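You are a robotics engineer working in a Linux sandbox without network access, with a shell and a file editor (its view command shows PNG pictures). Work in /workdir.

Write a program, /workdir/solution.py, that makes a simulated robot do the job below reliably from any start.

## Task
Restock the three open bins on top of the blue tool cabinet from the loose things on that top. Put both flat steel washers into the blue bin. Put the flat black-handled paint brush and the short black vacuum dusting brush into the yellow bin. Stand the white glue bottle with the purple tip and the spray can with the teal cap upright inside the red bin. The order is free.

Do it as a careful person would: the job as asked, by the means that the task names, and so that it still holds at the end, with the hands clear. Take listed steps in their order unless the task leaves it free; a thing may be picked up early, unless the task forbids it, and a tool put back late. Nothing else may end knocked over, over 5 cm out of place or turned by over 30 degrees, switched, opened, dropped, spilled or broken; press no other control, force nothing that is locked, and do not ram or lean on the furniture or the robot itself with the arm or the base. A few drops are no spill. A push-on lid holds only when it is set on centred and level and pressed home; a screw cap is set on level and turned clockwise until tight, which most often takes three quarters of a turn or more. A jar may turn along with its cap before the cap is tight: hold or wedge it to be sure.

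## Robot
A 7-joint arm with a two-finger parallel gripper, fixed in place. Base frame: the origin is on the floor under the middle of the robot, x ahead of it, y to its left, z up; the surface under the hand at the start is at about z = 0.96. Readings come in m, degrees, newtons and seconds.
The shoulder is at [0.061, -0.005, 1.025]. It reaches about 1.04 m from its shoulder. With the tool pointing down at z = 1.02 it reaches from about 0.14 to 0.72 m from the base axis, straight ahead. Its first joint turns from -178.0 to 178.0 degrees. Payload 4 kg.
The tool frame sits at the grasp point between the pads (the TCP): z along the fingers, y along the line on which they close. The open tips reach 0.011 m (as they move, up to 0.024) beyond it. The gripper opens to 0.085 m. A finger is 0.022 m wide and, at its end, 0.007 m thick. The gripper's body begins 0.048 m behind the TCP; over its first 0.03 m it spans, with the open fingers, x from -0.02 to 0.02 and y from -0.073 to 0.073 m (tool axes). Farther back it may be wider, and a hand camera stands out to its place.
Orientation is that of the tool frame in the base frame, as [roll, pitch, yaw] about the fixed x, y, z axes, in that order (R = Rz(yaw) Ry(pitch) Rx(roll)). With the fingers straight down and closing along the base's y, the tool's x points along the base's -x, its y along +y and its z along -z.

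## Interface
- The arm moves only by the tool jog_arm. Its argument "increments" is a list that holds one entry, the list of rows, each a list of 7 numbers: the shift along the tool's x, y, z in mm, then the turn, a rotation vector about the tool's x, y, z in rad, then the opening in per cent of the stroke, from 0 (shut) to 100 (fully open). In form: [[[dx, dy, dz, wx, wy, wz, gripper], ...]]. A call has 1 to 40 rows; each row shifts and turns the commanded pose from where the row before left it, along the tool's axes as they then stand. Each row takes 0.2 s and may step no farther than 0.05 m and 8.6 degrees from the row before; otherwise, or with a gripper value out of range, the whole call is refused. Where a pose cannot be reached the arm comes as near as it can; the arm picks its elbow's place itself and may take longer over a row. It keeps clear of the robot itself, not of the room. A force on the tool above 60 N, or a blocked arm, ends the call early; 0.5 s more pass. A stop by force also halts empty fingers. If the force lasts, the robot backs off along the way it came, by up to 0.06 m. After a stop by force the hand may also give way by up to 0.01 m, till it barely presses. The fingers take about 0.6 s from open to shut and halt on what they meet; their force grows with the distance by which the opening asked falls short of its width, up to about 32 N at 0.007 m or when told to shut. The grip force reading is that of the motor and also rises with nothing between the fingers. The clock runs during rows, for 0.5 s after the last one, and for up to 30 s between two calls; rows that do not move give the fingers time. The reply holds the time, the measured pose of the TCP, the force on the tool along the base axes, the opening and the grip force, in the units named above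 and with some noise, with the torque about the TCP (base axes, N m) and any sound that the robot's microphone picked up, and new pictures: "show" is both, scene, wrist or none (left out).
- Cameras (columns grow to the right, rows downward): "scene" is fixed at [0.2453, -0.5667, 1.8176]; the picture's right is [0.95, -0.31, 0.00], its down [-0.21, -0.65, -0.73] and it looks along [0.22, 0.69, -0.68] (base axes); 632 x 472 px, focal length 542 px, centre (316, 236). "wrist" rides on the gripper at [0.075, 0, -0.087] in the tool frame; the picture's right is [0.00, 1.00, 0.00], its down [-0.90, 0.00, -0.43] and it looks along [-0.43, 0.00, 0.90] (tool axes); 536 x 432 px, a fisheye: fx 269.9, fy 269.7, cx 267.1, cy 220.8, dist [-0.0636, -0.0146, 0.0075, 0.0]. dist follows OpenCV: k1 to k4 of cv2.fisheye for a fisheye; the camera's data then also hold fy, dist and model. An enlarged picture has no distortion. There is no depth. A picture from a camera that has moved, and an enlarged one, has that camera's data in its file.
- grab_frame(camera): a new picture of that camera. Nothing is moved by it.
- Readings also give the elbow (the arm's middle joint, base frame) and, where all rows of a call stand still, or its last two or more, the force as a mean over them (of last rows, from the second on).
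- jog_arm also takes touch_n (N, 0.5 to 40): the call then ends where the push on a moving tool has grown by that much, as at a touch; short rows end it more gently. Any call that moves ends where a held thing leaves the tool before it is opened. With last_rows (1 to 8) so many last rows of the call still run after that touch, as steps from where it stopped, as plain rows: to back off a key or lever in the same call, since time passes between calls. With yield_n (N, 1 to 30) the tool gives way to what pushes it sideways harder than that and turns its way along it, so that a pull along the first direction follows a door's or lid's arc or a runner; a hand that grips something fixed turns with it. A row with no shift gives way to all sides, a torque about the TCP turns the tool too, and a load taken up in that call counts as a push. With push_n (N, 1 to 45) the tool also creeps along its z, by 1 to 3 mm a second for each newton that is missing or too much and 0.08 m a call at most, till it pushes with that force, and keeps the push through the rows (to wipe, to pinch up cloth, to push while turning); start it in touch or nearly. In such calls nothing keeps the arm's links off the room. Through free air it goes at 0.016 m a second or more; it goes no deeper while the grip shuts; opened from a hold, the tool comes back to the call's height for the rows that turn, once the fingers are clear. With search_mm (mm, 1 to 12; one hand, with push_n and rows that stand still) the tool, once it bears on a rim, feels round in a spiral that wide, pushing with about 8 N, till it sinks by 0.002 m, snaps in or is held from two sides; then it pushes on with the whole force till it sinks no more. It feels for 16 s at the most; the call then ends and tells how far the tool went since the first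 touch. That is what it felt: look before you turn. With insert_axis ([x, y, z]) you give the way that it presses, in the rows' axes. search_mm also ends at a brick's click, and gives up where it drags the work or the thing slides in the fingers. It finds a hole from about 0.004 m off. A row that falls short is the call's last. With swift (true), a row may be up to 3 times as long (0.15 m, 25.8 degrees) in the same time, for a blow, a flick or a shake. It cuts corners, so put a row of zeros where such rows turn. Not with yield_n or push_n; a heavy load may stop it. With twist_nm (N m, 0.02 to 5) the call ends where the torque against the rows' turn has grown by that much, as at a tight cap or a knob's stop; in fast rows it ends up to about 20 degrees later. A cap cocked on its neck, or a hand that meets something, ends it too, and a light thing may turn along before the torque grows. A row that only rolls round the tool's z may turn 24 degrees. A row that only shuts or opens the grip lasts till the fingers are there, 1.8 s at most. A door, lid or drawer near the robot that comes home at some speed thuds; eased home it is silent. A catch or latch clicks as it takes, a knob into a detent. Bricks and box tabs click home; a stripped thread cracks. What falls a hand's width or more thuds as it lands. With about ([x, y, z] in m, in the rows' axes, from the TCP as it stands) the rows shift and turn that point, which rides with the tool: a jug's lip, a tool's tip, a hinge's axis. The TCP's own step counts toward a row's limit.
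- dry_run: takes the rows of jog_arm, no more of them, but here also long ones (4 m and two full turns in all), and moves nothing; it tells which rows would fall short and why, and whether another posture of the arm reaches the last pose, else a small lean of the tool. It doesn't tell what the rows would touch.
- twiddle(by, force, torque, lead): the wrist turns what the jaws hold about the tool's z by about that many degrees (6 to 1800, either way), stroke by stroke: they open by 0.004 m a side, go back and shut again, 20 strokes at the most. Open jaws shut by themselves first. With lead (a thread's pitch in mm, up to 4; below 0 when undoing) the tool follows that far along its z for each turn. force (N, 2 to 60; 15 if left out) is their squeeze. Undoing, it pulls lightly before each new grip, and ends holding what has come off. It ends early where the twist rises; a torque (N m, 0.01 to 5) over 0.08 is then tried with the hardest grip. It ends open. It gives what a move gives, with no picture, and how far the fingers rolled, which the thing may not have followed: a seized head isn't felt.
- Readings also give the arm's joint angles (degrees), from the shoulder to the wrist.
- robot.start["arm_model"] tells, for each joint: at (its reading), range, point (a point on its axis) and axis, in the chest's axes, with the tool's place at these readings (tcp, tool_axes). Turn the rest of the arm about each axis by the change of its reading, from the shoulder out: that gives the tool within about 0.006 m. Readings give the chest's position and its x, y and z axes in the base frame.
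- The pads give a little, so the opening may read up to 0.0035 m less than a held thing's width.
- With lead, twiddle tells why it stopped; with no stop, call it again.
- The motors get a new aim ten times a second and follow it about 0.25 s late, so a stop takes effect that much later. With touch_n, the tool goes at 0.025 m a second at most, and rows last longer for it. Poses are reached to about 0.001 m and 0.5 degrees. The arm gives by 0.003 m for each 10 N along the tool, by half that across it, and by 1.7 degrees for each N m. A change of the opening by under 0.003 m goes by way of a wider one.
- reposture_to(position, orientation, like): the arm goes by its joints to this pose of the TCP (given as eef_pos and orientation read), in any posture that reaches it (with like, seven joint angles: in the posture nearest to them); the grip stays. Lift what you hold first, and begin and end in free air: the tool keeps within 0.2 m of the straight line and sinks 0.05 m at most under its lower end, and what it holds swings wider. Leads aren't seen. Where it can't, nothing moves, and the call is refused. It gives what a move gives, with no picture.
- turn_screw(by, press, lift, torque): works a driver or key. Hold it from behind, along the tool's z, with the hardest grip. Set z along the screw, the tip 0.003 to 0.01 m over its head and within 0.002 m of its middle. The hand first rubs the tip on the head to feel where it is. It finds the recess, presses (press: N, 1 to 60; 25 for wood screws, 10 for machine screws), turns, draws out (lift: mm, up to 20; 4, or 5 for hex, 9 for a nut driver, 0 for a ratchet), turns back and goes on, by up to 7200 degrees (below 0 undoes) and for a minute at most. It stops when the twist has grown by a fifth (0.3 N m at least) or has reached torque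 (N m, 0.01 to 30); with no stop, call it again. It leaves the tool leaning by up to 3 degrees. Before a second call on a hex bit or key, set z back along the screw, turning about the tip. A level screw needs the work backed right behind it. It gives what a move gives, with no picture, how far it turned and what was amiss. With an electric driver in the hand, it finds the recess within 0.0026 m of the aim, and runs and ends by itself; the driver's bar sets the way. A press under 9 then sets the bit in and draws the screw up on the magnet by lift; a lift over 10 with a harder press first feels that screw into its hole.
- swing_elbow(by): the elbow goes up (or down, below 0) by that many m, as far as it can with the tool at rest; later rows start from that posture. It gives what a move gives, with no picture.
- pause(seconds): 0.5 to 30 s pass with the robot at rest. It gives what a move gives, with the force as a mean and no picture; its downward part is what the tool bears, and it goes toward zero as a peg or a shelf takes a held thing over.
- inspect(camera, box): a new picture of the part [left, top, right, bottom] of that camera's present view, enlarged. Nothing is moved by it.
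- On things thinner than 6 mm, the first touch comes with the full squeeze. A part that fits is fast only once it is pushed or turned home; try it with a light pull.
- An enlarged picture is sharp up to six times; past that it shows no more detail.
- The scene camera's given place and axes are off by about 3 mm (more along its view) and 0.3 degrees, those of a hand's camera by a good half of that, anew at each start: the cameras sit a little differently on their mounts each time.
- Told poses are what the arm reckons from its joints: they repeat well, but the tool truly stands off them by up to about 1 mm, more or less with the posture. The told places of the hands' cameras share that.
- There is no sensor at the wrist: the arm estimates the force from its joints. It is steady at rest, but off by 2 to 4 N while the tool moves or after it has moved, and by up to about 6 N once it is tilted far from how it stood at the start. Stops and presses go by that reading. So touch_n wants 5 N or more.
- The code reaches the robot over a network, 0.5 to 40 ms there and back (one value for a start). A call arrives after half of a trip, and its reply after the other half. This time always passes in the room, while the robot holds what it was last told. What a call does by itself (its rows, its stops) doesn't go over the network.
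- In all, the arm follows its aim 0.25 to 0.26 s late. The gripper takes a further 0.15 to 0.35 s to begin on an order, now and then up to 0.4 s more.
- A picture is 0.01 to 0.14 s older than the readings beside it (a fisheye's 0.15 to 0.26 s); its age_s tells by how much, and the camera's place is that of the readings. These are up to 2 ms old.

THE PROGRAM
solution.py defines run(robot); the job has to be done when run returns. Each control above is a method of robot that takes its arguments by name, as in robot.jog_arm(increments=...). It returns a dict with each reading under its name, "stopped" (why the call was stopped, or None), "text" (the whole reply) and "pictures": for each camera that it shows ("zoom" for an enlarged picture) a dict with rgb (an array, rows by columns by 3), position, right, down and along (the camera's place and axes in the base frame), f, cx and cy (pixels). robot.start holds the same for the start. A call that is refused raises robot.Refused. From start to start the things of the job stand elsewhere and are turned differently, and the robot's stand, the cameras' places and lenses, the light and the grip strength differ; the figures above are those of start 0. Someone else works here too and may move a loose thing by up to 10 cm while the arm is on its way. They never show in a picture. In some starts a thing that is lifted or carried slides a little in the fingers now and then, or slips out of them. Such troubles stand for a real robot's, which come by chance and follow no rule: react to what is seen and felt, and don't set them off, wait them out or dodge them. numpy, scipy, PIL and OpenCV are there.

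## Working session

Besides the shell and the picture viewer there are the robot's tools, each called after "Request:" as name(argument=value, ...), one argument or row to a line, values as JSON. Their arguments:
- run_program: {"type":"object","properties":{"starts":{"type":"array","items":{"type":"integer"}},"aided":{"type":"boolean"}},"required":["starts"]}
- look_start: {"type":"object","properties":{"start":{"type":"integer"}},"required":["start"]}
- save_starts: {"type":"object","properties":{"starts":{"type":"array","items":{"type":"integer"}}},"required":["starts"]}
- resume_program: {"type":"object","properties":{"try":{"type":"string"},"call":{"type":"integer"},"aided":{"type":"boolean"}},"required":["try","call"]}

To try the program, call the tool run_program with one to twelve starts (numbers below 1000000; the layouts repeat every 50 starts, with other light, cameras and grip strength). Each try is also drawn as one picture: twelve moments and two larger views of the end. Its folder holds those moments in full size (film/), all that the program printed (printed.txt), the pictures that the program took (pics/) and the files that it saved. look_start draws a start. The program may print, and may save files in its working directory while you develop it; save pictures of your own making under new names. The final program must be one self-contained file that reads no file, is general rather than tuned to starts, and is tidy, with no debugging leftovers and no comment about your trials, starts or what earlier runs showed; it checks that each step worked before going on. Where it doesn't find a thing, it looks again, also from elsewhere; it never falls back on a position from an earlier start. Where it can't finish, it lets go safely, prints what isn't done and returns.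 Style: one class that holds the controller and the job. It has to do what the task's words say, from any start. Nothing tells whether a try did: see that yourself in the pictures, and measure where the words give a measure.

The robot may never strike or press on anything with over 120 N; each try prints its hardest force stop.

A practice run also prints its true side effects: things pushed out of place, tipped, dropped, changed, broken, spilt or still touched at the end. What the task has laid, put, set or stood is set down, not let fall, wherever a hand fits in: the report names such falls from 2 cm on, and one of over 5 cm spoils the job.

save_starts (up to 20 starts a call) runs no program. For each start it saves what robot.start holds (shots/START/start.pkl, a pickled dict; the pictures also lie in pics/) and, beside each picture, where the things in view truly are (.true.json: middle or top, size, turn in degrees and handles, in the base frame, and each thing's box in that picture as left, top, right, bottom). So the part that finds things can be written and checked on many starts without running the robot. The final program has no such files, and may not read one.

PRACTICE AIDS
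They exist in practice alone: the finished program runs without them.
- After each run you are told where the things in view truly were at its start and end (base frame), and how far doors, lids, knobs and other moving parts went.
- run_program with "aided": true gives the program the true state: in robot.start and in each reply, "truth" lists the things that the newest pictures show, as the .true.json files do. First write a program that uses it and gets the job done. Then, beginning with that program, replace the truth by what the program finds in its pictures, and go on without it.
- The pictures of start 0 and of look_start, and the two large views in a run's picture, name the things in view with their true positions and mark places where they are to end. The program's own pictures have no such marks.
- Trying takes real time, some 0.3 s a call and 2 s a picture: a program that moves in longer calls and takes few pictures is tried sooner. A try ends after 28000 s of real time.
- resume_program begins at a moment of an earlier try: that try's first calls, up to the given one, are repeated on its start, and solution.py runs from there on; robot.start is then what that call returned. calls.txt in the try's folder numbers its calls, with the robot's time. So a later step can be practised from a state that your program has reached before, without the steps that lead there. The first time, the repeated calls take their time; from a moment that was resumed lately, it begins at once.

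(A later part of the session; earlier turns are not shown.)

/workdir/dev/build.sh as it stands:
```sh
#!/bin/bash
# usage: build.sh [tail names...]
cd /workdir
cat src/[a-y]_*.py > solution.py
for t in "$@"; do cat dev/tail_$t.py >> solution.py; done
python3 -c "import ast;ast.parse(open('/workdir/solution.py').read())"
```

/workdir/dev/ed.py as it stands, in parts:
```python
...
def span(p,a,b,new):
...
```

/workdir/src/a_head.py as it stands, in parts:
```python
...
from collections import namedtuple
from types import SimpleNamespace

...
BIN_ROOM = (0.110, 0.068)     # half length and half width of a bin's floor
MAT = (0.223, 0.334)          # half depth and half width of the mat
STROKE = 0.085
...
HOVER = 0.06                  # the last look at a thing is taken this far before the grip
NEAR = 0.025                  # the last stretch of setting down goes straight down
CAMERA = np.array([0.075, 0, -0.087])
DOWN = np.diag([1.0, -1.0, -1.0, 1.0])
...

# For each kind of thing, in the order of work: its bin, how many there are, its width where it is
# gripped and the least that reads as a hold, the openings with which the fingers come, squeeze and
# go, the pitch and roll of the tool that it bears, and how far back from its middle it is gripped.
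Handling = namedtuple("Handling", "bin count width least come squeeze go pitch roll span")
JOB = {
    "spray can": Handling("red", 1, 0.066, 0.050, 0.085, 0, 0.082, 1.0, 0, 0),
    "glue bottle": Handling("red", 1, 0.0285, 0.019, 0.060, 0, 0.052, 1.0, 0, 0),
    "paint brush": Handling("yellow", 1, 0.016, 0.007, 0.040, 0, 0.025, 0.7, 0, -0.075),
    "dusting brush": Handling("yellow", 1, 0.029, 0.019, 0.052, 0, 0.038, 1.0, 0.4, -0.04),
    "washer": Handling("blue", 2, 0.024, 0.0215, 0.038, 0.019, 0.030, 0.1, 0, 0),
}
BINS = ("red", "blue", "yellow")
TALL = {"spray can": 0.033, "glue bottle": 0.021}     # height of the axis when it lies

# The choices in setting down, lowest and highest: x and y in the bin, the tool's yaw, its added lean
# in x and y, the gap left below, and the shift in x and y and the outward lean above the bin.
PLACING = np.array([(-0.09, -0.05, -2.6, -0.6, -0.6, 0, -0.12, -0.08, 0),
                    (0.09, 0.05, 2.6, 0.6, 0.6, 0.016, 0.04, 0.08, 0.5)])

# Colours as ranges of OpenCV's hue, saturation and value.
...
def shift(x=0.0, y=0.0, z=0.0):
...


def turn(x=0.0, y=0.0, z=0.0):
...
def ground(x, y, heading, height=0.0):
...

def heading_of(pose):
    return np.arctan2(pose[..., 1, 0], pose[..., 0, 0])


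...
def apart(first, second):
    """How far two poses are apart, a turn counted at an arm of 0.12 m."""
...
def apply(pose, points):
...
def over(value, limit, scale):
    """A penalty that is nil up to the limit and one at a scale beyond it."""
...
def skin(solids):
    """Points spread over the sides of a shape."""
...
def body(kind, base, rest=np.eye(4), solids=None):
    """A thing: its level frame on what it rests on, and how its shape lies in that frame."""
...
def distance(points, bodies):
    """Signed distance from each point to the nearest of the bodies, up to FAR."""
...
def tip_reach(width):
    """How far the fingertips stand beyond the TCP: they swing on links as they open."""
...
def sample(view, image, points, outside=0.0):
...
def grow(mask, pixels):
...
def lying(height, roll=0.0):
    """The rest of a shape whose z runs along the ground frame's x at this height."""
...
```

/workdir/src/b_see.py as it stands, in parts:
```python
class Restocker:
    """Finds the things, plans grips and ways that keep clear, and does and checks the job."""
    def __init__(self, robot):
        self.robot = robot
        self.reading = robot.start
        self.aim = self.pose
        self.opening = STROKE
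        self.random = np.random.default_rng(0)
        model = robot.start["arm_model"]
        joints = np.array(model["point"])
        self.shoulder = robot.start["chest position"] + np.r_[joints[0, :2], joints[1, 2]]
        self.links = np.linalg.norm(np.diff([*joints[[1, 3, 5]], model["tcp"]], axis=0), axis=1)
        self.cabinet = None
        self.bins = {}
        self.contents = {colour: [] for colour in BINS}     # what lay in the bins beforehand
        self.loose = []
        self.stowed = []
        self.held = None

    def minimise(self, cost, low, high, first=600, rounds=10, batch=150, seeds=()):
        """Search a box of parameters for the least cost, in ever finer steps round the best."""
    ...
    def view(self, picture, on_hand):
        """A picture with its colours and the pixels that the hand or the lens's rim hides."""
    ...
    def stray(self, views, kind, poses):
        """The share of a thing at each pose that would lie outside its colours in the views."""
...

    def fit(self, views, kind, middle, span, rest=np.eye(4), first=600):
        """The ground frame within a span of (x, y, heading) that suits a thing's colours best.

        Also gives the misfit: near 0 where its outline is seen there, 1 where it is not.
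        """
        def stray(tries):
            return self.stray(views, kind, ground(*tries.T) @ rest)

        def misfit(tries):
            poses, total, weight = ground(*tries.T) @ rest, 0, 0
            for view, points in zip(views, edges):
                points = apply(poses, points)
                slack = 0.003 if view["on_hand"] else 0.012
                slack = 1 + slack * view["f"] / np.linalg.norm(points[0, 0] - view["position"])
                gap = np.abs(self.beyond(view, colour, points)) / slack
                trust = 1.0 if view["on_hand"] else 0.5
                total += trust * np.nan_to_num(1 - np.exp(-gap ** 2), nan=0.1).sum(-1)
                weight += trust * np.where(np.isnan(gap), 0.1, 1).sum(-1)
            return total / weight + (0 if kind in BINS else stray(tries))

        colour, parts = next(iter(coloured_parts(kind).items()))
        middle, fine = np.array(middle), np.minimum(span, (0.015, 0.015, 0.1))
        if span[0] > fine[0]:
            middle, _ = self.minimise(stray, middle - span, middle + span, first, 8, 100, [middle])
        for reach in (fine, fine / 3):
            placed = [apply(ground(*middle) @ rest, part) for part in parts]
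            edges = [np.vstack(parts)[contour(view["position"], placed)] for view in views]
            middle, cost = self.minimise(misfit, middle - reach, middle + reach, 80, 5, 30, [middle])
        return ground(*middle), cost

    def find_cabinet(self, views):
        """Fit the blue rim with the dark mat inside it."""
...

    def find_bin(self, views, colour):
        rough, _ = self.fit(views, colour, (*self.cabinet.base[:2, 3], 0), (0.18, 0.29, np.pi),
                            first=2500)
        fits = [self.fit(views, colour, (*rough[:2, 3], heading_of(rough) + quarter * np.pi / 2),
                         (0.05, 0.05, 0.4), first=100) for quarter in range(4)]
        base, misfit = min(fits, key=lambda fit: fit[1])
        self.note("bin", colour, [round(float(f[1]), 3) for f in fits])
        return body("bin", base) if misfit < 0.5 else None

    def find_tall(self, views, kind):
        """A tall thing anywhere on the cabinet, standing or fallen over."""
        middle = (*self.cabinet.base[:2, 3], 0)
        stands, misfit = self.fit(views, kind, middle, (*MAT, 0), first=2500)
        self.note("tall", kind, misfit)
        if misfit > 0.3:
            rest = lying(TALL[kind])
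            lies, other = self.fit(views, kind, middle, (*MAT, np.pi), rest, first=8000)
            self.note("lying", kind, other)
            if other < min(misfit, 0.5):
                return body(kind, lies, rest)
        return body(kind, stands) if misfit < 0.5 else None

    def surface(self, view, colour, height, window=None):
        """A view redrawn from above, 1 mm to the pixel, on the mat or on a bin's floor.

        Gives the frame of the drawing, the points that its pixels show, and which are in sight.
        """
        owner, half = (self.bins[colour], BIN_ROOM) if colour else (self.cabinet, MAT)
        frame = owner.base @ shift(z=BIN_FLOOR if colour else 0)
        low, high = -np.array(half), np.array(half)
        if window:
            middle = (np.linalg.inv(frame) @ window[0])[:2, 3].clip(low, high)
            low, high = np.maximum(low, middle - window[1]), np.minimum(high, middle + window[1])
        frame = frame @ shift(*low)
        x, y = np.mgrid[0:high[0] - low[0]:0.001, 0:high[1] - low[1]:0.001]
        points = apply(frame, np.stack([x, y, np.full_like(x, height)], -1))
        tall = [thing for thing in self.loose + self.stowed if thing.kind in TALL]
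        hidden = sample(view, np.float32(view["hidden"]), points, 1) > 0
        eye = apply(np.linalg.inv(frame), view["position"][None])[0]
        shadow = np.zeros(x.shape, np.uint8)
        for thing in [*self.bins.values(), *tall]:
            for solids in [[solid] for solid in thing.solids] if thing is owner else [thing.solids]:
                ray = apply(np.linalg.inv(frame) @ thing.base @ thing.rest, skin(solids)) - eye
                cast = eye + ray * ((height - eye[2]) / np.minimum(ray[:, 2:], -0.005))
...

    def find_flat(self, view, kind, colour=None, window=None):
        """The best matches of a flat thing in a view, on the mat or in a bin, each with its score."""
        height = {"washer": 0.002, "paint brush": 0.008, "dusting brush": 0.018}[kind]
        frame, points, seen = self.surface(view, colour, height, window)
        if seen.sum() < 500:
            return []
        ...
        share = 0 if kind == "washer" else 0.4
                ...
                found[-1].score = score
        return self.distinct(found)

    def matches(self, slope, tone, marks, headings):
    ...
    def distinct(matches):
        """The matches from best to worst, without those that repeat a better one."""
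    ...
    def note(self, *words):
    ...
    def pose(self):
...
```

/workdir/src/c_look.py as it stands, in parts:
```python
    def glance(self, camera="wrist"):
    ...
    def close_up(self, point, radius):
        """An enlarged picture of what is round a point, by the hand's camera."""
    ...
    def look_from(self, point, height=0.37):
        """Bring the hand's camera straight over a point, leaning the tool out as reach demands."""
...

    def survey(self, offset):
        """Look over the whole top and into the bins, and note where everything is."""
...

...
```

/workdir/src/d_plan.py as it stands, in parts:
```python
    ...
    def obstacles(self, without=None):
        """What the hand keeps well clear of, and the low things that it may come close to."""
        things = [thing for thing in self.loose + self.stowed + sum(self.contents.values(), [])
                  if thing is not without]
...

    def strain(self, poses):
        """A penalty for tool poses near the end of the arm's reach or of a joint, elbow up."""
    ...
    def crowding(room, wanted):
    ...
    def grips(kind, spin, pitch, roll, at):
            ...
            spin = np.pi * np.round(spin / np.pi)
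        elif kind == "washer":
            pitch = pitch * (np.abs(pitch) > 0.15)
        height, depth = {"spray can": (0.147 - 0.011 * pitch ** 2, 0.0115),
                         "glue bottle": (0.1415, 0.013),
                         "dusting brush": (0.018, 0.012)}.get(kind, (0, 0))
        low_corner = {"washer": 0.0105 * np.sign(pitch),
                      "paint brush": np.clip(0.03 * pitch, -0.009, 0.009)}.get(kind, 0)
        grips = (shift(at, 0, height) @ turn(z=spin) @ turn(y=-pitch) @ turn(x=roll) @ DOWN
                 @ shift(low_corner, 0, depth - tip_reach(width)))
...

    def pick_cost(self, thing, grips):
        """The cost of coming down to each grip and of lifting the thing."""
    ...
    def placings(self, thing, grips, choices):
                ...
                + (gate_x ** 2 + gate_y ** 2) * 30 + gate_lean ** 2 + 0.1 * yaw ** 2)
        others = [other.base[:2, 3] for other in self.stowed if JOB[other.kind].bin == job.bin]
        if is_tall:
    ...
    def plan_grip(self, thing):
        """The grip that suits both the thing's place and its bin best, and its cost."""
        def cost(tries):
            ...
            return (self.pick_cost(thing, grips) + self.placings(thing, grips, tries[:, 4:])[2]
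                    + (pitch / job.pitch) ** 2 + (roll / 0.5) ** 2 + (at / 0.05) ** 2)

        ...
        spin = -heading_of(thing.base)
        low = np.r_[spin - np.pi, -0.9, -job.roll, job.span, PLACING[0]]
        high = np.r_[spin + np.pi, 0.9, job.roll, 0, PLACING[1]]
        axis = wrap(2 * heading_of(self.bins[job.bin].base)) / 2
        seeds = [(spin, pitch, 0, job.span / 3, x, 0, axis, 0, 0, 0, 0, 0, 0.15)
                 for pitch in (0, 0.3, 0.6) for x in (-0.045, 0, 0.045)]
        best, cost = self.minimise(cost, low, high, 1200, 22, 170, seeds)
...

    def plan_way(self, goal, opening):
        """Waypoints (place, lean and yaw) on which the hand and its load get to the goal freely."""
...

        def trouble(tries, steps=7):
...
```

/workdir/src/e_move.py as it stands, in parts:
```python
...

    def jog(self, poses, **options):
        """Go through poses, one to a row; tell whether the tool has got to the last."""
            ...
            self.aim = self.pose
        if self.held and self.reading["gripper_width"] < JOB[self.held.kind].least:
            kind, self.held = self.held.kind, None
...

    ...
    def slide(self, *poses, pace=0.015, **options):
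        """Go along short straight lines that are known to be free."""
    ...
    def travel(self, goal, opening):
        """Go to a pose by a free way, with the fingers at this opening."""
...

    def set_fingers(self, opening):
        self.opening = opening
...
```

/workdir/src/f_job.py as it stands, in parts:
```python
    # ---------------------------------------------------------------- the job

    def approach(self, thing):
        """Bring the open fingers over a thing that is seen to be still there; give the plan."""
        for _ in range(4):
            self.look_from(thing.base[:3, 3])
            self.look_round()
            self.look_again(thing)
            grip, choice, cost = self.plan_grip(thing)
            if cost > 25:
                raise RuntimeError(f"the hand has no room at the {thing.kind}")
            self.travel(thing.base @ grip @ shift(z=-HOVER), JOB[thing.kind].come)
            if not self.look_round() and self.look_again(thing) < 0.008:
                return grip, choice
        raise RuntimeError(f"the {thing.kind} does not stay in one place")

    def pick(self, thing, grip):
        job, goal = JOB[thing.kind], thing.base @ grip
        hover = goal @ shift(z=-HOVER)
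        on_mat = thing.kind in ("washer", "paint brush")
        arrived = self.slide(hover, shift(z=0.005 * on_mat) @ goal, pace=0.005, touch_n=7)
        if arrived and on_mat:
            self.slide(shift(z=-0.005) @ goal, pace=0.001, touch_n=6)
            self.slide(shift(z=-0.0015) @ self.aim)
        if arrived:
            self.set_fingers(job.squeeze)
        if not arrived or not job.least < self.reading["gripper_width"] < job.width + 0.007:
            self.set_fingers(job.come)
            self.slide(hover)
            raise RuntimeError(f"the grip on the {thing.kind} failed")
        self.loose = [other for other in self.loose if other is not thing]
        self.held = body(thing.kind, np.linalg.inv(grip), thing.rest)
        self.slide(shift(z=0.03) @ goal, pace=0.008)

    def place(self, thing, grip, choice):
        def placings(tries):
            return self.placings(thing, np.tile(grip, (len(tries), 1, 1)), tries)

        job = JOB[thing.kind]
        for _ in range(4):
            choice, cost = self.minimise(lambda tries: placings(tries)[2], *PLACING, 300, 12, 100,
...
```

```bash
cd /workdir && python3 - <<'EOF'
import sys; sys.path.insert(0,'dev'); from ed import *
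span('src/a_head.py','# For each kind of thing, in the order','BINS = (','''# For each kind of thing, in the order of work: its bin, how many there are, its width where it is
# gripped and the least that reads as a hold, the openings with which the fingers come, squeeze and
# go, the pitch and roll of the tool that it bears, and how far back from its middle it is gripped.
# A washer is squeezed only lightly, or it springs out from between the fingertips.
Handling = namedtuple("Handling", "bin count width least come squeeze go pitch roll span")
JOB = {
    "spray can": Handling("red", 1, 0.066, 0.050, 0.085, [0], 0.082, 0.9, 0, 0),
    "glue bottle": Handling("red", 1, 0.0285, 0.019, 0.060, [0], 0.052, 0.9, 0, 0),
    "paint brush": Handling("yellow", 1, 0.016, 0.007, 0.036, [0], 0.025, 0.7, 0, -0.07),
    "dusting brush": Handling("yellow", 1, 0.029, 0.019, 0.052, [0], 0.038, 0.7, 0.4, -0.04),
    "washer": Handling("blue", 2, 0.024, 0.0224, 0.038, [0.0255, 0.0215], 0.030, 0, 0, 0),
}
''')
sub('src/a_head.py','''# height of the axis when it lies
''','''# height of the axis when it lies

# For the flat things: the height of the outline and of the top, and the least score of a sighting.
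Flat = namedtuple("Flat", "outline top score")
FLAT = {"washer": Flat(0.002, 0.0025, 0.7), "paint brush": Flat(0.008, 0.011, 0.47),
        "dusting brush": Flat(0.018, 0.033, 0.62)}
''')
sub('src/b_see.py','''        self.loose = []
        self.stowed = []
        self.held = None
''','''        self.things = []                                    # the things of the job, as last seen
        self.held = None
        self.surveys = 0
''')
sub('src/b_see.py','def surface(self, view, colour, height, window=None):','def surface(self, view, colour, height, others, window=None):')
sub('src/b_see.py','''        Gives the frame of the drawing, the points that its pixels show, and which are in sight.''',
'''        Gives the frame of the drawing, the points that its pixels show, and which of them are not
        hidden by the hand, the bins or the other things.''')
sub('src/b_see.py','''        tall = [thing for thing in self.loose + self.stowed if thing.kind in TALL]
''','')
sub('src/b_see.py','[*self.bins.values(), *tall]','[*self.bins.values(), *others]')
span('src/b_see.py','''        height = {"washer": 0.002''','        if seen.sum() < 500','''        others = [thing for thing in self.things
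                  if thing.kind in TALL or (kind == "dusting brush" != thing.kind and not colour)]
        frame, points, seen = self.surface(view, colour, FLAT[kind].outline, others, window)
''')
sub('src/b_see.py','''        return self.distinct(found)
''','''        self.note("flat", kind, colour, [round(float(f.score), 2) for f in self.distinct(found)[:3]])
        return self.distinct([thing for thing in found if thing.score > FLAT[kind].score])

    def find_contents(self, view, colour):
        """Boxes round whatever lies in a bin: all that has not the hue of its floor."""
        frame, points, seen = self.surface(view, colour, 0.008, self.things)
        rgb = np.stack([sample(view, view["rgb"][..., band], points) for band in range(3)], -1)
        hue = cv2.GaussianBlur(rgb + 1, (0, 0), 1.5)
        hue /= hue.sum(-1, keepdims=True)
        floor = np.median(hue[seen], axis=0) - 1 / 3
        foreign = seen & ((hue - 1 / 3) @ floor < 0.4 * floor @ floor)
        boxes = []
        for blob in cv2.findContours(np.uint8(grow(foreign, 3)), cv2.RETR_EXTERNAL,
                                     cv2.CHAIN_APPROX_SIMPLE)[0]:
            (x, y), (length, width), angle = cv2.minAreaRect(blob[..., ::-1])
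            if length * width > 400:
                boxes.append(body("contents", frame @ shift(x / 1000, y / 1000) @ turn(z=np.radians(angle)),
                                  solids=[(0, 0, 0.02, length / 2000, width / 2000, 0.02, 0)]))
                self.note("contents", colour, x, y, length, width)
        return boxes
''')
sub('src/d_plan.py','''self.loose + self.stowed + sum(''','''self.things + sum(''')
sub('src/d_plan.py','''for other in self.stowed if JOB[other.kind].bin == job.bin]''','''for other in self.things
                  if other is not thing and self.bin_of(other) == job.bin]''')
span('src/d_plan.py','''        elif kind == "washer":
            pitch =''','''        height, depth =''','')
span('src/d_plan.py','''        low_corner = {''','''        grips = (shift''','''        low_corner = 0 if depth else np.clip(0.03 * pitch, -0.009, 0.009)
''')
sub('src/d_plan.py','(pitch / job.pitch) ** 2','1.5 * pitch ** 2')
sub('src/d_plan.py','-0.9, -job.roll','-job.pitch, -job.roll')
sub('src/d_plan.py','0.9, job.roll','job.pitch, job.roll')
sub('src/d_plan.py','for pitch in (0, 0.3, 0.6)','for pitch in (0, job.pitch / 3, job.pitch / 1.5)')
sub('src/d_plan.py','''    def plan_way(self''','''    def plan_drag(self, thing):
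        """Where shut fingers press on a flat thing, and the shift that draws it into the open."""
        def touches(tries):
            at, yaw, pitch, roll = tries[:, :4].T
            corner = shift(np.clip(0.1 * pitch, -0.011, 0.011), np.clip(0.05 * roll, -0.007, 0.007))
            return (thing.base @ shift(at, 0, FLAT[thing.kind].top) @ turn(z=yaw + spin)
                    @ turn(y=-pitch) @ turn(x=-roll) @ DOWN @ corner @ shift(z=-tip_reach(0)))

        def cost(tries):
            at, yaw, pitch, roll, x, y, grip_spin, grip_at = tries.T
            moves = shift(*np.linspace([0 * x, 0 * y], [x, y], 6, axis=-1))
            way = moves @ touches(tries)[:, None]
            way = np.concatenate([way, way[:, [0, -1]] @ shift(z=-HOVER / 2),
                                  way[:, [0, -1]] @ shift(z=-HOVER)], 1)
            room = distance(apply(moves, outside), high + low).min(-1)
            grips = self.grips(thing.kind, grip_spin, 0.3 * job.pitch, 0, grip_at)
            return (self.crowding(self.room(way, 0, high).min(1), 0.014) + self.strain(way).max(1)
                    + over(np.minimum(room[:, 0], 0.01), room.min(1), 0.004)
                    + 3 * self.pick_cost(thing, np.linalg.inv(thing.base) @ moves[:, -1] @ thing.base @ grips)
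                    + over(-abs(pitch), -0.25, 0.25) + pitch ** 2 + 4 * roll ** 2 + 0.1 * yaw ** 2
                    + (x ** 2 + y ** 2) * 30 + (at ** 2 + grip_at ** 2) * 200)

        job, spin = JOB[thing.kind], -heading_of(thing.base)
        high, low = self.obstacles(without=thing)
        outside = apply(thing.base @ thing.rest, skin(thing.solids))
        best, cost = self.minimise(cost, (job.span, -2.4, -0.9, -0.5, -0.2, -0.2, spin - np.pi, job.span),
                                   (-job.span / 2, 2.4, 0.9, 0.5, 0.1, 0.2, spin + np.pi, 0), 2000, 22, 170)
        self.note("drag", thing.kind, best, cost)
        return touches(best[None])[0], shift(*best[4:6]), cost

    def plan_way(self''')
sub('src/e_move.py','''        if self.held and self.reading["gripper_width"] < JOB[self.held.kind].least:''',
'''        if self.held and not self.holds(self.held.kind):''')
sub('src/e_move.py','''    def jog(self''','''    def holds(self, kind):
        """Whether the fingers squeeze something as wide as a thing of this kind."""
        return (JOB[kind].least < self.reading["gripper_width"] and self.reading["finger_force"] > 1.5
                and "left the tool" not in (self.reading["stopped"] or ""))

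    def jog(self''')
sub('src/e_move.py','''    def set_fingers(self''','''    def touch_down(self, goal):
        """Sink to a pose, or a little below it, until the tool or its load bears on something."""
        for _ in range(4):
            before = self.pose[2, 3]
            self.slide(shift(z=-0.005) @ goal, pace=0.0015, touch_n=6)
            if self.pose[2, 3] < goal[2, 3] + 0.001 or before - self.pose[2, 3] < 0.0015:
                return
            self.slide(shift(z=0.001) @ self.aim)

    def set_fingers(self''')
span('src/c_look.py','    def survey(self',None,'''    def bin_of(self, thing):
        """The colour of the bin that a thing is in, if any."""
        middle = apply(thing.base @ thing.rest, skin(thing.solids)).mean(0, keepdims=True)
        for colour, box in self.bins.items():
            if (np.abs(apply(np.linalg.inv(box.base), middle)[0, :2]) < BIN_ROOM).all():
                return colour
        return None

    def is_done(self, thing):
        fallen = thing.kind in TALL and thing.rest[2, 2] < 0.5
        return self.bin_of(thing) == JOB[thing.kind].bin and not fallen

    def missing(self, kind):
        return JOB[kind].count - sum(thing.kind == kind for thing in self.things)

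    def add_things(self, found):
        """Note those of the sightings that are of things whose place is not known."""
        for thing in found:
            known = [other.base[:2, 3] for other in self.things if other.kind == thing.kind]
            if self.missing(thing.kind) and all(np.linalg.norm(thing.base[:2, 3] - place) > 0.015
                                                for place in known):
                self.things.append(thing)
                self.note("ADD", thing.kind, thing.base[:3, 3], np.degrees(heading_of(thing.base)))

    def move_bin(self, colour, base):
        """Note a bin's new place, with all that lies in it."""
        box = self.bins.setdefault(colour, body("bin", base))
        move = base @ np.linalg.inv(box.base)
        inside = [thing for thing in self.things if self.bin_of(thing) == colour]
        for thing in [box, *inside, *self.contents[colour]]:
            thing.base = move @ thing.base
        self.note("BIN", colour, base[:2, 3], np.degrees(heading_of(base)))

    def look_for_cabinet(self):
        for azimuth in (0, 0.35, -0.35):
            self.travel(turn(z=azimuth) @ LOOKOUT, STROKE)
            self.cabinet = self.find_cabinet([self.glance(), self.glance("scene")])
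            if self.cabinet:
                return
        raise RuntimeError("the cabinet is not to be seen")

    def survey(self):
        """Look over the whole top, from other places each time, and note where everything is."""
        if not self.cabinet:
            self.look_for_cabinet()
        depth, width = ((-0.1, 0.22), (-0.06, 0.26), (0.06, 0.22), (-0.15, 0.28))[self.surveys % 4]
        self.surveys += 1
        side = 1 if self.pose[1, 3] > self.cabinet.base[1, 3] else -1
        wide, close = [], []
        for y in side * np.linspace(width, -width, 5):
            point = (self.cabinet.base @ shift(depth, y))[:3, 3]
            self.look_from(point)
            wide.append(self.glance())
            close.append(self.close_up(point + (0.03, 0, 0), 0.2))
        wide.append(self.glance("scene"))
        for colour in BINS:
            base = self.find_bin(wide, colour)
            if base is None:
                raise RuntimeError(f"the {colour} bin is not to be seen")
            self.move_bin(colour, base)
        self.things = [thing for thing in self.things if thing.kind in FLAT and self.is_done(thing)]
        for kind in TALL:
            self.add_things(self.find_tall(wide, kind, self.cabinet.base, MAT))
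        for kind in filter(self.missing, FLAT):
            self.add_things(self.distinct(sum((self.find_flat(view, kind) for view in close), [])))

    def look_into(self, colour):
        """Look into a bin from above: note its place, what it held before, and what has come in."""
        middle = self.bins[colour].base[:3, 3]
        self.look_from(middle + (-0.03 * (self.surveys % 3), 0, 0))
        wide, close = [self.glance(), self.glance("scene")], self.close_up(middle, 0.15)
        self.look_round(wide)
        base, misfit = self.fit(wide, colour, self.bins[colour].base, (0.015, 0.015, 0.1))
        self.note("refit", misfit)
        if misfit < 0.5:
            self.move_bin(colour, base)
        for kind in filter(self.missing, JOB):
            self.add_things(self.find_flat(close, kind, colour) if kind in FLAT
                            else self.find_tall(wide, kind, base, (0.13, 0.13)))
        if not any(self.bin_of(thing) == colour for thing in self.things):
            self.contents[colour] = self.find_contents(close, colour)

    def look_round(self, views):
        """Follow the bins and tall things that are seen to have been moved; tell whether any was."""
        moved = False
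        tall = [(thing.kind, thing) for thing in self.things if thing.kind in TALL]
        for name, thing in [*self.bins.items(), *tall]:
            before = self.stray(views, name, thing.base @ thing.rest)
            if before < 0.08:
                continue
            base, misfit = self.fit(views, name, thing.base, (0.12, 0.12, 0.4), thing.rest, 300)
            after = self.stray(views, name, base @ thing.rest)
            self.note("round", name, before, after, misfit, np.linalg.norm((base - thing.base)[:2, 3]))
            if misfit < 0.5 and after < before - 0.06:
                moved = True
                self.note("MOVED", name)
                if name in BINS:
                    self.move_bin(name, base)
                else:
                    thing.base = base
        return moved

    def look_again(self, thing, views):
        """A fresh sighting of a thing near its last place, or None."""
        if thing.kind in TALL:
            found = self.find_tall(views, thing.kind, thing.base, (0.13, 0.13))
        else:
            found = self.find_flat(self.close_up(thing.base[:3, 3], 0.14), thing.kind,
                                   self.bin_of(thing), (thing.base, 0.16))
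        found = min(found[:JOB[thing.kind].count], default=None,
                    key=lambda other: np.linalg.norm((other.base - thing.base)[:2, 3]))
        self.note("again", thing.kind, found and found.base[:3, 3], found and apart(found.base, thing.base))
        return found

''')
sub('src/a_head.py','''def heading_of(pose):''','''def heading_of(pose):''')
sub('src/c_look.py','turn(z=azimuth) @ LOOKOUT','turn(z=azimuth) @ ground(0.48, 0, 0, 0.34) @ turn(y=-0.44) @ DOWN')
sub('src/b_see.py','def fit(self, views, kind, middle, span','def fit(self, views, kind, near, span')
sub('src/b_see.py','"""The ground frame within a span of (x, y, heading) that suits a thing\'s colours best.','"""The ground frame, within a span (x, y, heading) of another, that suits a thing\'s colours.')
sub('src/b_see.py','middle, fine = np.array(middle), np.min','middle, fine = np.r_[near[:2, 3], heading_of(near)], np.min')
span('src/b_see.py','    def find_bin(self','    def surface(self','''    def find_bin(self, views, colour):
        """The ground frame of a bin anywhere on the cabinet, or None."""
        fits = []
        while len(fits) < 12 and not any(misfit < 0.4 for _, misfit in fits):
            rough, _ = self.fit(views, colour, self.cabinet.base, (0.18, 0.29, np.pi), first=2500)
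            fits += [self.fit(views, colour, rough @ turn(z=quarter * np.pi / 2), (0.05, 0.05, 0.4),
                              first=150) for quarter in range(4)]
        base, misfit = min(fits, key=lambda fit: fit[1])
        self.note("bin", colour, [round(float(f[1]), 2) for f in fits])
        return base if misfit < 0.55 else None

    def find_tall(self, views, kind, near, span):
        """The sighting, if any, of a tall thing within a span of a place, standing or fallen over."""
        stands, misfit = self.fit(views, kind, near, (*span, 0), first=2500)
        self.note("tall", kind, misfit)
        if misfit > 0.3:
            rest = lying(TALL[kind]) @ shift(z=-0.088)
            lies, other = self.fit(views, kind, near, (*span, np.pi), rest, first=8000)
            self.note("lying", kind, other)
            if other < min(misfit, 0.5):
                return [body(kind, lies, rest)]
        return [body(kind, stands)] if misfit < 0.5 else []

''')
open('src/f_job.py','w').write('''    # ---------------------------------------------------------------- the job

    def approach(self, thing):
        """Bring the open fingers over a thing that is seen to be still there; give the plan."""
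        doubted = False
        for attempt in range(6):
            self.look_from(thing.base[:3, 3])
            views = [self.glance(), self.glance("scene")]
            self.look_round(views)
            seen = self.look_again(thing, views)
            if not seen:
                raise RuntimeError(f"the {thing.kind} is not where it was")
            thing.base, thing.rest = seen.base, seen.rest
            grip, choice, cost = self.plan_grip(thing)
            tight = cost > 8 or self.pick_cost(thing, grip[None])[0] > 1.5
            if tight and attempt < 4 and thing.kind in FLAT and self.drag(thing):
                continue
            if cost > 30:
                raise RuntimeError(f"the hand has no room for the {thing.kind}")
            self.travel(thing.base @ grip @ shift(z=-HOVER), JOB[thing.kind].come)
            views = [self.glance(), self.glance("scene")]
            if not self.look_round(views):
                seen = self.look_again(thing, views)
                if doubted or (seen and apart(seen.base, thing.base) < 0.012):
                    return grip, choice
                doubted = True
        raise RuntimeError(f"the {thing.kind} does not stay in one place")

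    def drag(self, thing):
        """Draw a flat thing out of a tight place under the fingertips; tell whether that was tried."""
        touch, move, cost = self.plan_drag(thing)
        if cost > 30 or np.linalg.norm(move[:2, 3]) < 0.006:
            return False
        self.travel(touch @ shift(z=-HOVER), 0)
        if self.slide(shift(z=0.005) @ touch, pace=0.005, touch_n=8):
            self.touch_down(touch)
            self.slide(shift(z=-0.001) @ self.aim, shift(z=-0.001) @ move @ self.aim, pace=0.004)
        self.slide(self.aim @ shift(z=-HOVER))
        return True

    def pick(self, thing, grip):
        job, goal = JOB[thing.kind], thing.base @ grip
        thin = thing.kind in ("washer", "paint brush")
        arrived = self.slide(shift(z=0.005 * thin) @ goal, pace=0.005, touch_n=8)
        if arrived and thin:
            self.touch_down(shift(z=-0.001) @ goal)
            self.slide(shift(z=-0.0008) @ self.aim)
        for opening in job.squeeze if arrived else ():
            self.set_fingers(opening)
        if not self.holds(thing.kind) or self.reading["gripper_width"] > job.width + 0.007:
            self.set_fingers(job.come)
            self.slide(goal @ shift(z=-HOVER))
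            raise RuntimeError(f"the grip on the {thing.kind} failed")
        self.things = [other for other in self.things if other is not thing]
        self.held = body(thing.kind, np.linalg.inv(grip), thing.rest)
        self.held.origin = goal
        self.slide(shift(z=0.03) @ goal, pace=0.006)

    def place(self, thing, grip, choice):
        def placings(tries):
            return self.placings(thing, np.tile(grip, (len(tries), 1, 1)), tries)

        job = JOB[thing.kind]
        for _ in range(4):
            choice, cost = self.minimise(lambda tries: placings(tries)[2], *PLACING, 300, 12, 100,
                                         [choice])
            (gate,), (spot,), _ = placings(choice[None])
            self.note("placing", choice, cost)
            self.travel(gate, self.opening)
            if self.look_round([self.glance(), self.glance("scene")]):
                continue
            near = shift(z=NEAR) @ spot
            if not self.slide(near, pace=0.005, touch_n=8):
                self.slide(gate)
                continue
            self.touch_down(shift(z=-choice[5]) @ spot)
            self.held = None
            self.set_fingers(job.go)
            self.slide(near, gate, pace=0.012)
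            return
        raise RuntimeError(f"the {thing.kind} does not go into the {job.bin} bin")

    def stow(self, thing):
        colour = JOB[thing.kind].bin
        if not any(self.bin_of(other) == colour for other in self.things):
            self.look_into(colour)
        grip, choice = self.approach(thing)
        self.pick(thing, grip)
        self.place(thing, grip, choice)
        unseen = self.missing(thing.kind)
        self.look_into(colour)
        if self.missing(thing.kind) == unseen:
            raise RuntimeError(f"the {thing.kind} is not to be seen in the {colour} bin")

    def put_back(self):
        """Set what is in the hand down where it was taken, or failing that on what is below it."""
        job, origin = JOB[self.held.kind], self.held.origin
        with suppress(RuntimeError):
            self.travel(shift(z=0.03) @ origin, self.opening)
        self.touch_down(shift(z=origin[2, 3] - self.aim[2, 3]) @ self.aim)
        self.held = None
        self.set_fingers(job.come)
        self.slide(self.aim @ shift(z=-HOVER))

    def work(self, failures):
        """See where everything is and stow it, first what has given the least trouble."""
        self.survey()
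        for colour in BINS:
            if any(map(self.missing, JOB)):
                self.look_into(colour)
        while todo := [thing for thing in self.things if not self.is_done(thing)
                       and failures[thing.kind] < ATTEMPTS * JOB[thing.kind].count]:
            thing = min(todo, key=lambda thing: (failures[thing.kind] // 3, list(JOB).index(thing.kind)))
            failures[thing.kind] += 1
            self.stow(thing)
        for kind in filter(self.missing, JOB):
            if failures[kind] < ATTEMPTS * JOB[kind].count:
                failures[kind] += JOB[kind].count
                raise RuntimeError(f"a {kind} is not to be seen")

    def run(self):
        failures = dict.fromkeys(JOB, 0)
        for _ in range(4 * ATTEMPTS):
            try:
                self.work(failures)
                break
            except (RuntimeError, self.robot.Refused) as trouble:
                print(f"Looking again: {trouble}.")
                self.note("TROUBLE", trouble)
            with suppress(RuntimeError, self.robot.Refused):
                if self.held:
                    self.put_back()
        with suppress(RuntimeError, self.robot.Refused):
            if self.cabinet:
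                self.look_from((self.cabinet.base @ shift(-0.15))[:3, 3], 0.42)
        for kind, job in JOB.items():
            done = sum(thing.kind == kind and self.is_done(thing) for thing in self.things)
            if done < job.count:
                print(f"Not done: {job.count - done} {kind} for the {job.bin} bin.")


def run(robot):
    Restocker(robot).run()
''')
sub('src/a_head.py','from types import','from contextlib import suppress\nfrom types import')
sub('src/a_head.py','CAMERA = np','ATTEMPTS = 6                  # for each thing\nCAMERA = np')
EOF
dev/build.sh log
```

```text
(no output)
```

Request:
run_program(
  starts=[50,69,71],
  aided=true,
)

```text
start 50: the program ran to its end; ended at 306 s after 187 calls; force stops 0; side effects: none; picture: runs/019_start50/film.png
truly, at the start (base frame, m): washer middle [0.362, -0.086, 0.961], turned -111.0 degrees; parts bin middle [0.657, 0.03, 1.022], turned -90.0 degrees; washer middle [0.409, 0.181, 0.961], turned -120.0 degrees; black-handled paint brush middle [0.531, 0.15, 0.966], turned -90.0 degrees; parts bin middle [0.657, 0.25, 1.022], turned -90.0 degrees; black dusting brush attachment middle [0.458, 0.252, 0.979], turned -87.0 degrees; glue bottle middle [0.452, 0.069, 1.047], turned -167.0 degrees; parts bin top [0.602, -0.152, 0.964], turned -96.0 degrees; contact cleaner can middle [0.419, -0.082, 1.041], turned 170.0 degrees; lid middle [0.419, -0.082, 1.113], turned 170.0 degrees; parts bin middle [0.602, -0.152, 1.022], turned -96.0 degrees
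truly, at the end (base frame, m): washer middle [0.609, 0.032, 0.965], turned -144.0 degrees; parts bin middle [0.657, 0.03, 1.022], turned -90.0 degrees; washer middle [0.678, 0.04, 0.965], turned -49.0 degrees; black-handled paint brush middle [0.65, 0.262, 0.97], turned -69.0 degrees; parts bin middle [0.657, 0.25, 1.022], turned -90.0 degrees; black dusting brush attachment middle [0.62, 0.267, 0.993], turned -54.0 degrees; glue bottle middle [0.548, -0.135, 1.051], turned -167.0 degrees; contact cleaner can middle [0.646, -0.146, 1.045], turned 170.0 degrees; lid middle [0.646, -0.146, 1.117], turned 170.0 degrees; parts bin middle [0.602, -0.152, 1.022], turned -96.0 degrees; top tool cabinet drawer middle [0.458, 0.03, 0.841], slid to 0.0 (shut 0.0, open 0.375); toothbrush middle [0.655, 0.208, 0.972], turned 0.0 degrees
truly, parts that move: top tool cabinet drawer slides from 0 (shut) to 375 (open) mm: 0 at the start, 0 to 0 on the way, 0 at the end; second tool cabinet drawer slides from 0 (shut) to 375 (open) mm: 0 at the start, 0 to 0 on the way, 0 at the end

start 69: the program ran to its end; ended at 415 s after 254 calls; force stops 0; side effects: none; picture: runs/019_start69/film.png
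truly, at the start (base frame, m): washer middle [0.562, -0.036, 0.961], turned -125.0 degrees; parts bin middle [0.657, 0.08, 1.022], turned -90.0 degrees; washer middle [0.452, 0.148, 0.961], turned -131.0 degrees; black-handled paint brush middle [0.531, 0.2, 0.966], turned -90.0 degrees; parts bin middle [0.657, 0.3, 1.022], turned -90.0 degrees; black dusting brush attachment middle [0.458, 0.302, 0.979], turned -87.0 degrees; glue bottle middle [0.459, -0.053, 1.047], turned -125.0 degrees; contact cleaner can middle [0.481, -0.164, 1.041], turned -153.0 degrees; lid middle [0.481, -0.164, 1.113], turned -153.0 degrees; top tool cabinet drawer middle [0.458, 0.08, 0.841], slid to 0.0 (shut 0.0, open 0.375)
truly, at the end (base frame, m): washer middle [0.65, 0.078, 0.965], turned -156.0 degrees; parts bin middle [0.657, 0.08, 1.022], turned -90.0 degrees; washer middle [0.62, 0.051, 0.965], turned -134.0 degrees; black-handled paint brush middle [0.641, 0.298, 0.97], turned -67.0 degrees; parts bin middle [0.659, 0.284, 1.022], turned -90.0 degrees; black dusting brush attachment middle [0.697, 0.267, 0.983], turned -67.0 degrees; glue bottle middle [0.602, -0.125, 1.051], turned -125.0 degrees; contact cleaner can middle [0.7, -0.138, 1.045], turned -154.0 degrees; lid middle [0.7, -0.138, 1.117], turned -154.0 degrees; toothbrush middle [0.656, 0.241, 0.972], turned 0.0 degrees; top tool cabinet drawer middle [0.458, 0.08, 0.841], slid to 0.0 (shut 0.0, open 0.375); parts bin middle [0.657, -0.14, 1.022], turned -90.0 degrees
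truly, parts that move: top tool cabinet drawer slides from 0 (shut) to 375 (open) mm: 0 at the start, 0 to 0 on the way, 0 at the end; second tool cabinet drawer slides from 0 (shut) to 375 (open) mm: 0 at the start, 0 to 0 on the way, 0 at the end; third tool cabinet drawer slides from 0 (shut) to 375 (open) mm: 0 at the start, 0 to 0 on the way, 0 at the end

start 71: the program ran to its end; ended at 456 s after 284 calls; force stops 0; side effects: none; picture: runs/019_start71/film.png
truly, at the start (base frame, m): washer middle [0.491, 0.168, 0.961], turned 52.0 degrees; parts bin middle [0.644, 0.007, 1.022], turned -95.0 degrees; washer middle [0.548, -0.165, 0.961], turned 53.0 degrees; black-handled paint brush middle [0.685, 0.129, 0.966], turned -89.0 degrees; parts bin middle [0.707, 0.25, 1.022], turned -90.0 degrees; black dusting brush attachment middle [0.508, 0.252, 0.979], turned -87.0 degrees; glue bottle middle [0.438, 0.052, 1.047], turned 83.0 degrees; contact cleaner can middle [0.488, -0.239, 1.041], turned -179.0 degrees; lid middle [0.488, -0.239, 1.113], turned -179.0 degrees
truly, at the end (base frame, m): washer middle [0.624, 0.041, 0.965], turned 19.0 degrees; parts bin middle [0.644, 0.007, 1.022], turned -95.0 degrees; washer middle [0.665, 0.036, 0.965], turned 154.0 degrees; black-handled paint brush middle [0.704, 0.277, 0.97], turned -86.0 degrees; parts bin middle [0.707, 0.248, 1.022], turned -90.0 degrees; black dusting brush attachment middle [0.692, 0.229, 0.983], turned -72.0 degrees; glue bottle middle [0.653, -0.177, 1.051], turned 84.0 degrees; contact cleaner can middle [0.748, -0.187, 1.045], turned -179.0 degrees; lid middle [0.748, -0.187, 1.117], turned -179.0 degrees; toothbrush middle [0.705, 0.205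, 0.972], turned 1.0 degrees; top tool cabinet drawer middle [0.508, 0.03, 0.841], slid to 0.0 (shut 0.0, open 0.375); parts bin middle [0.707, -0.19, 1.022], turned -90.0 degrees
truly, parts that move: top tool cabinet drawer slides from 0 (shut) to 375 (open) mm: 0 at the start, 0 to 0 on the way, 0 at the end; second tool cabinet drawer slides from 0 (shut) to 375 (open) mm: 0 at the start, 0 to 0 on the way, 0 at the end
Looking again: the red bin is not to be seen.
Looking again: the grip on the washer failed.
Looking again: a washer is not to be seen.
```

```bash
cd /workdir; ls; ls src dev; wc -l src/*; ls runs | tail -8
```

```text
dev
pics
runs
shots
solution.py
src
start0
dev:
avg.py
base.py
build.sh
core.py
draw.py
ed.py
ev.py
feat.py
lay.pkl
lib.py
ls.py
ls2.py
m.py
m_scene_0.png
m_scene_18.png
m_scene_27.png
m_scene_36.png
m_scene_45.png
m_scene_9.png
m_wrist_0.png
m_wrist_18.png
m_wrist_27.png
m_wrist_36.png
m_wrist_45.png
m_wrist_9.png
mklay.py
mont.py
o2.py
o3.py
ortho.py
replay.py
t1.py
t2.py
tail_drag.py
tail_log.py
tail_truth.py
tail_wash.py
tf.py
tplan.py
tr.py
v.png
wa.py
wb.py
wims.pkl
zs.py

src:
a_head.py
b_see.py
c_look.py
d_plan.py
e_move.py
f_job.py
  363 src/a_head.py
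  277 src/b_see.py
  135 src/c_look.py
  203 src/d_plan.py
   74 src/e_move.py
  143 src/f_job.py
 1195 total
015_start6
016_start6
017_start0
017_start5
018_start7
019_start50
019_start69
019_start71
```

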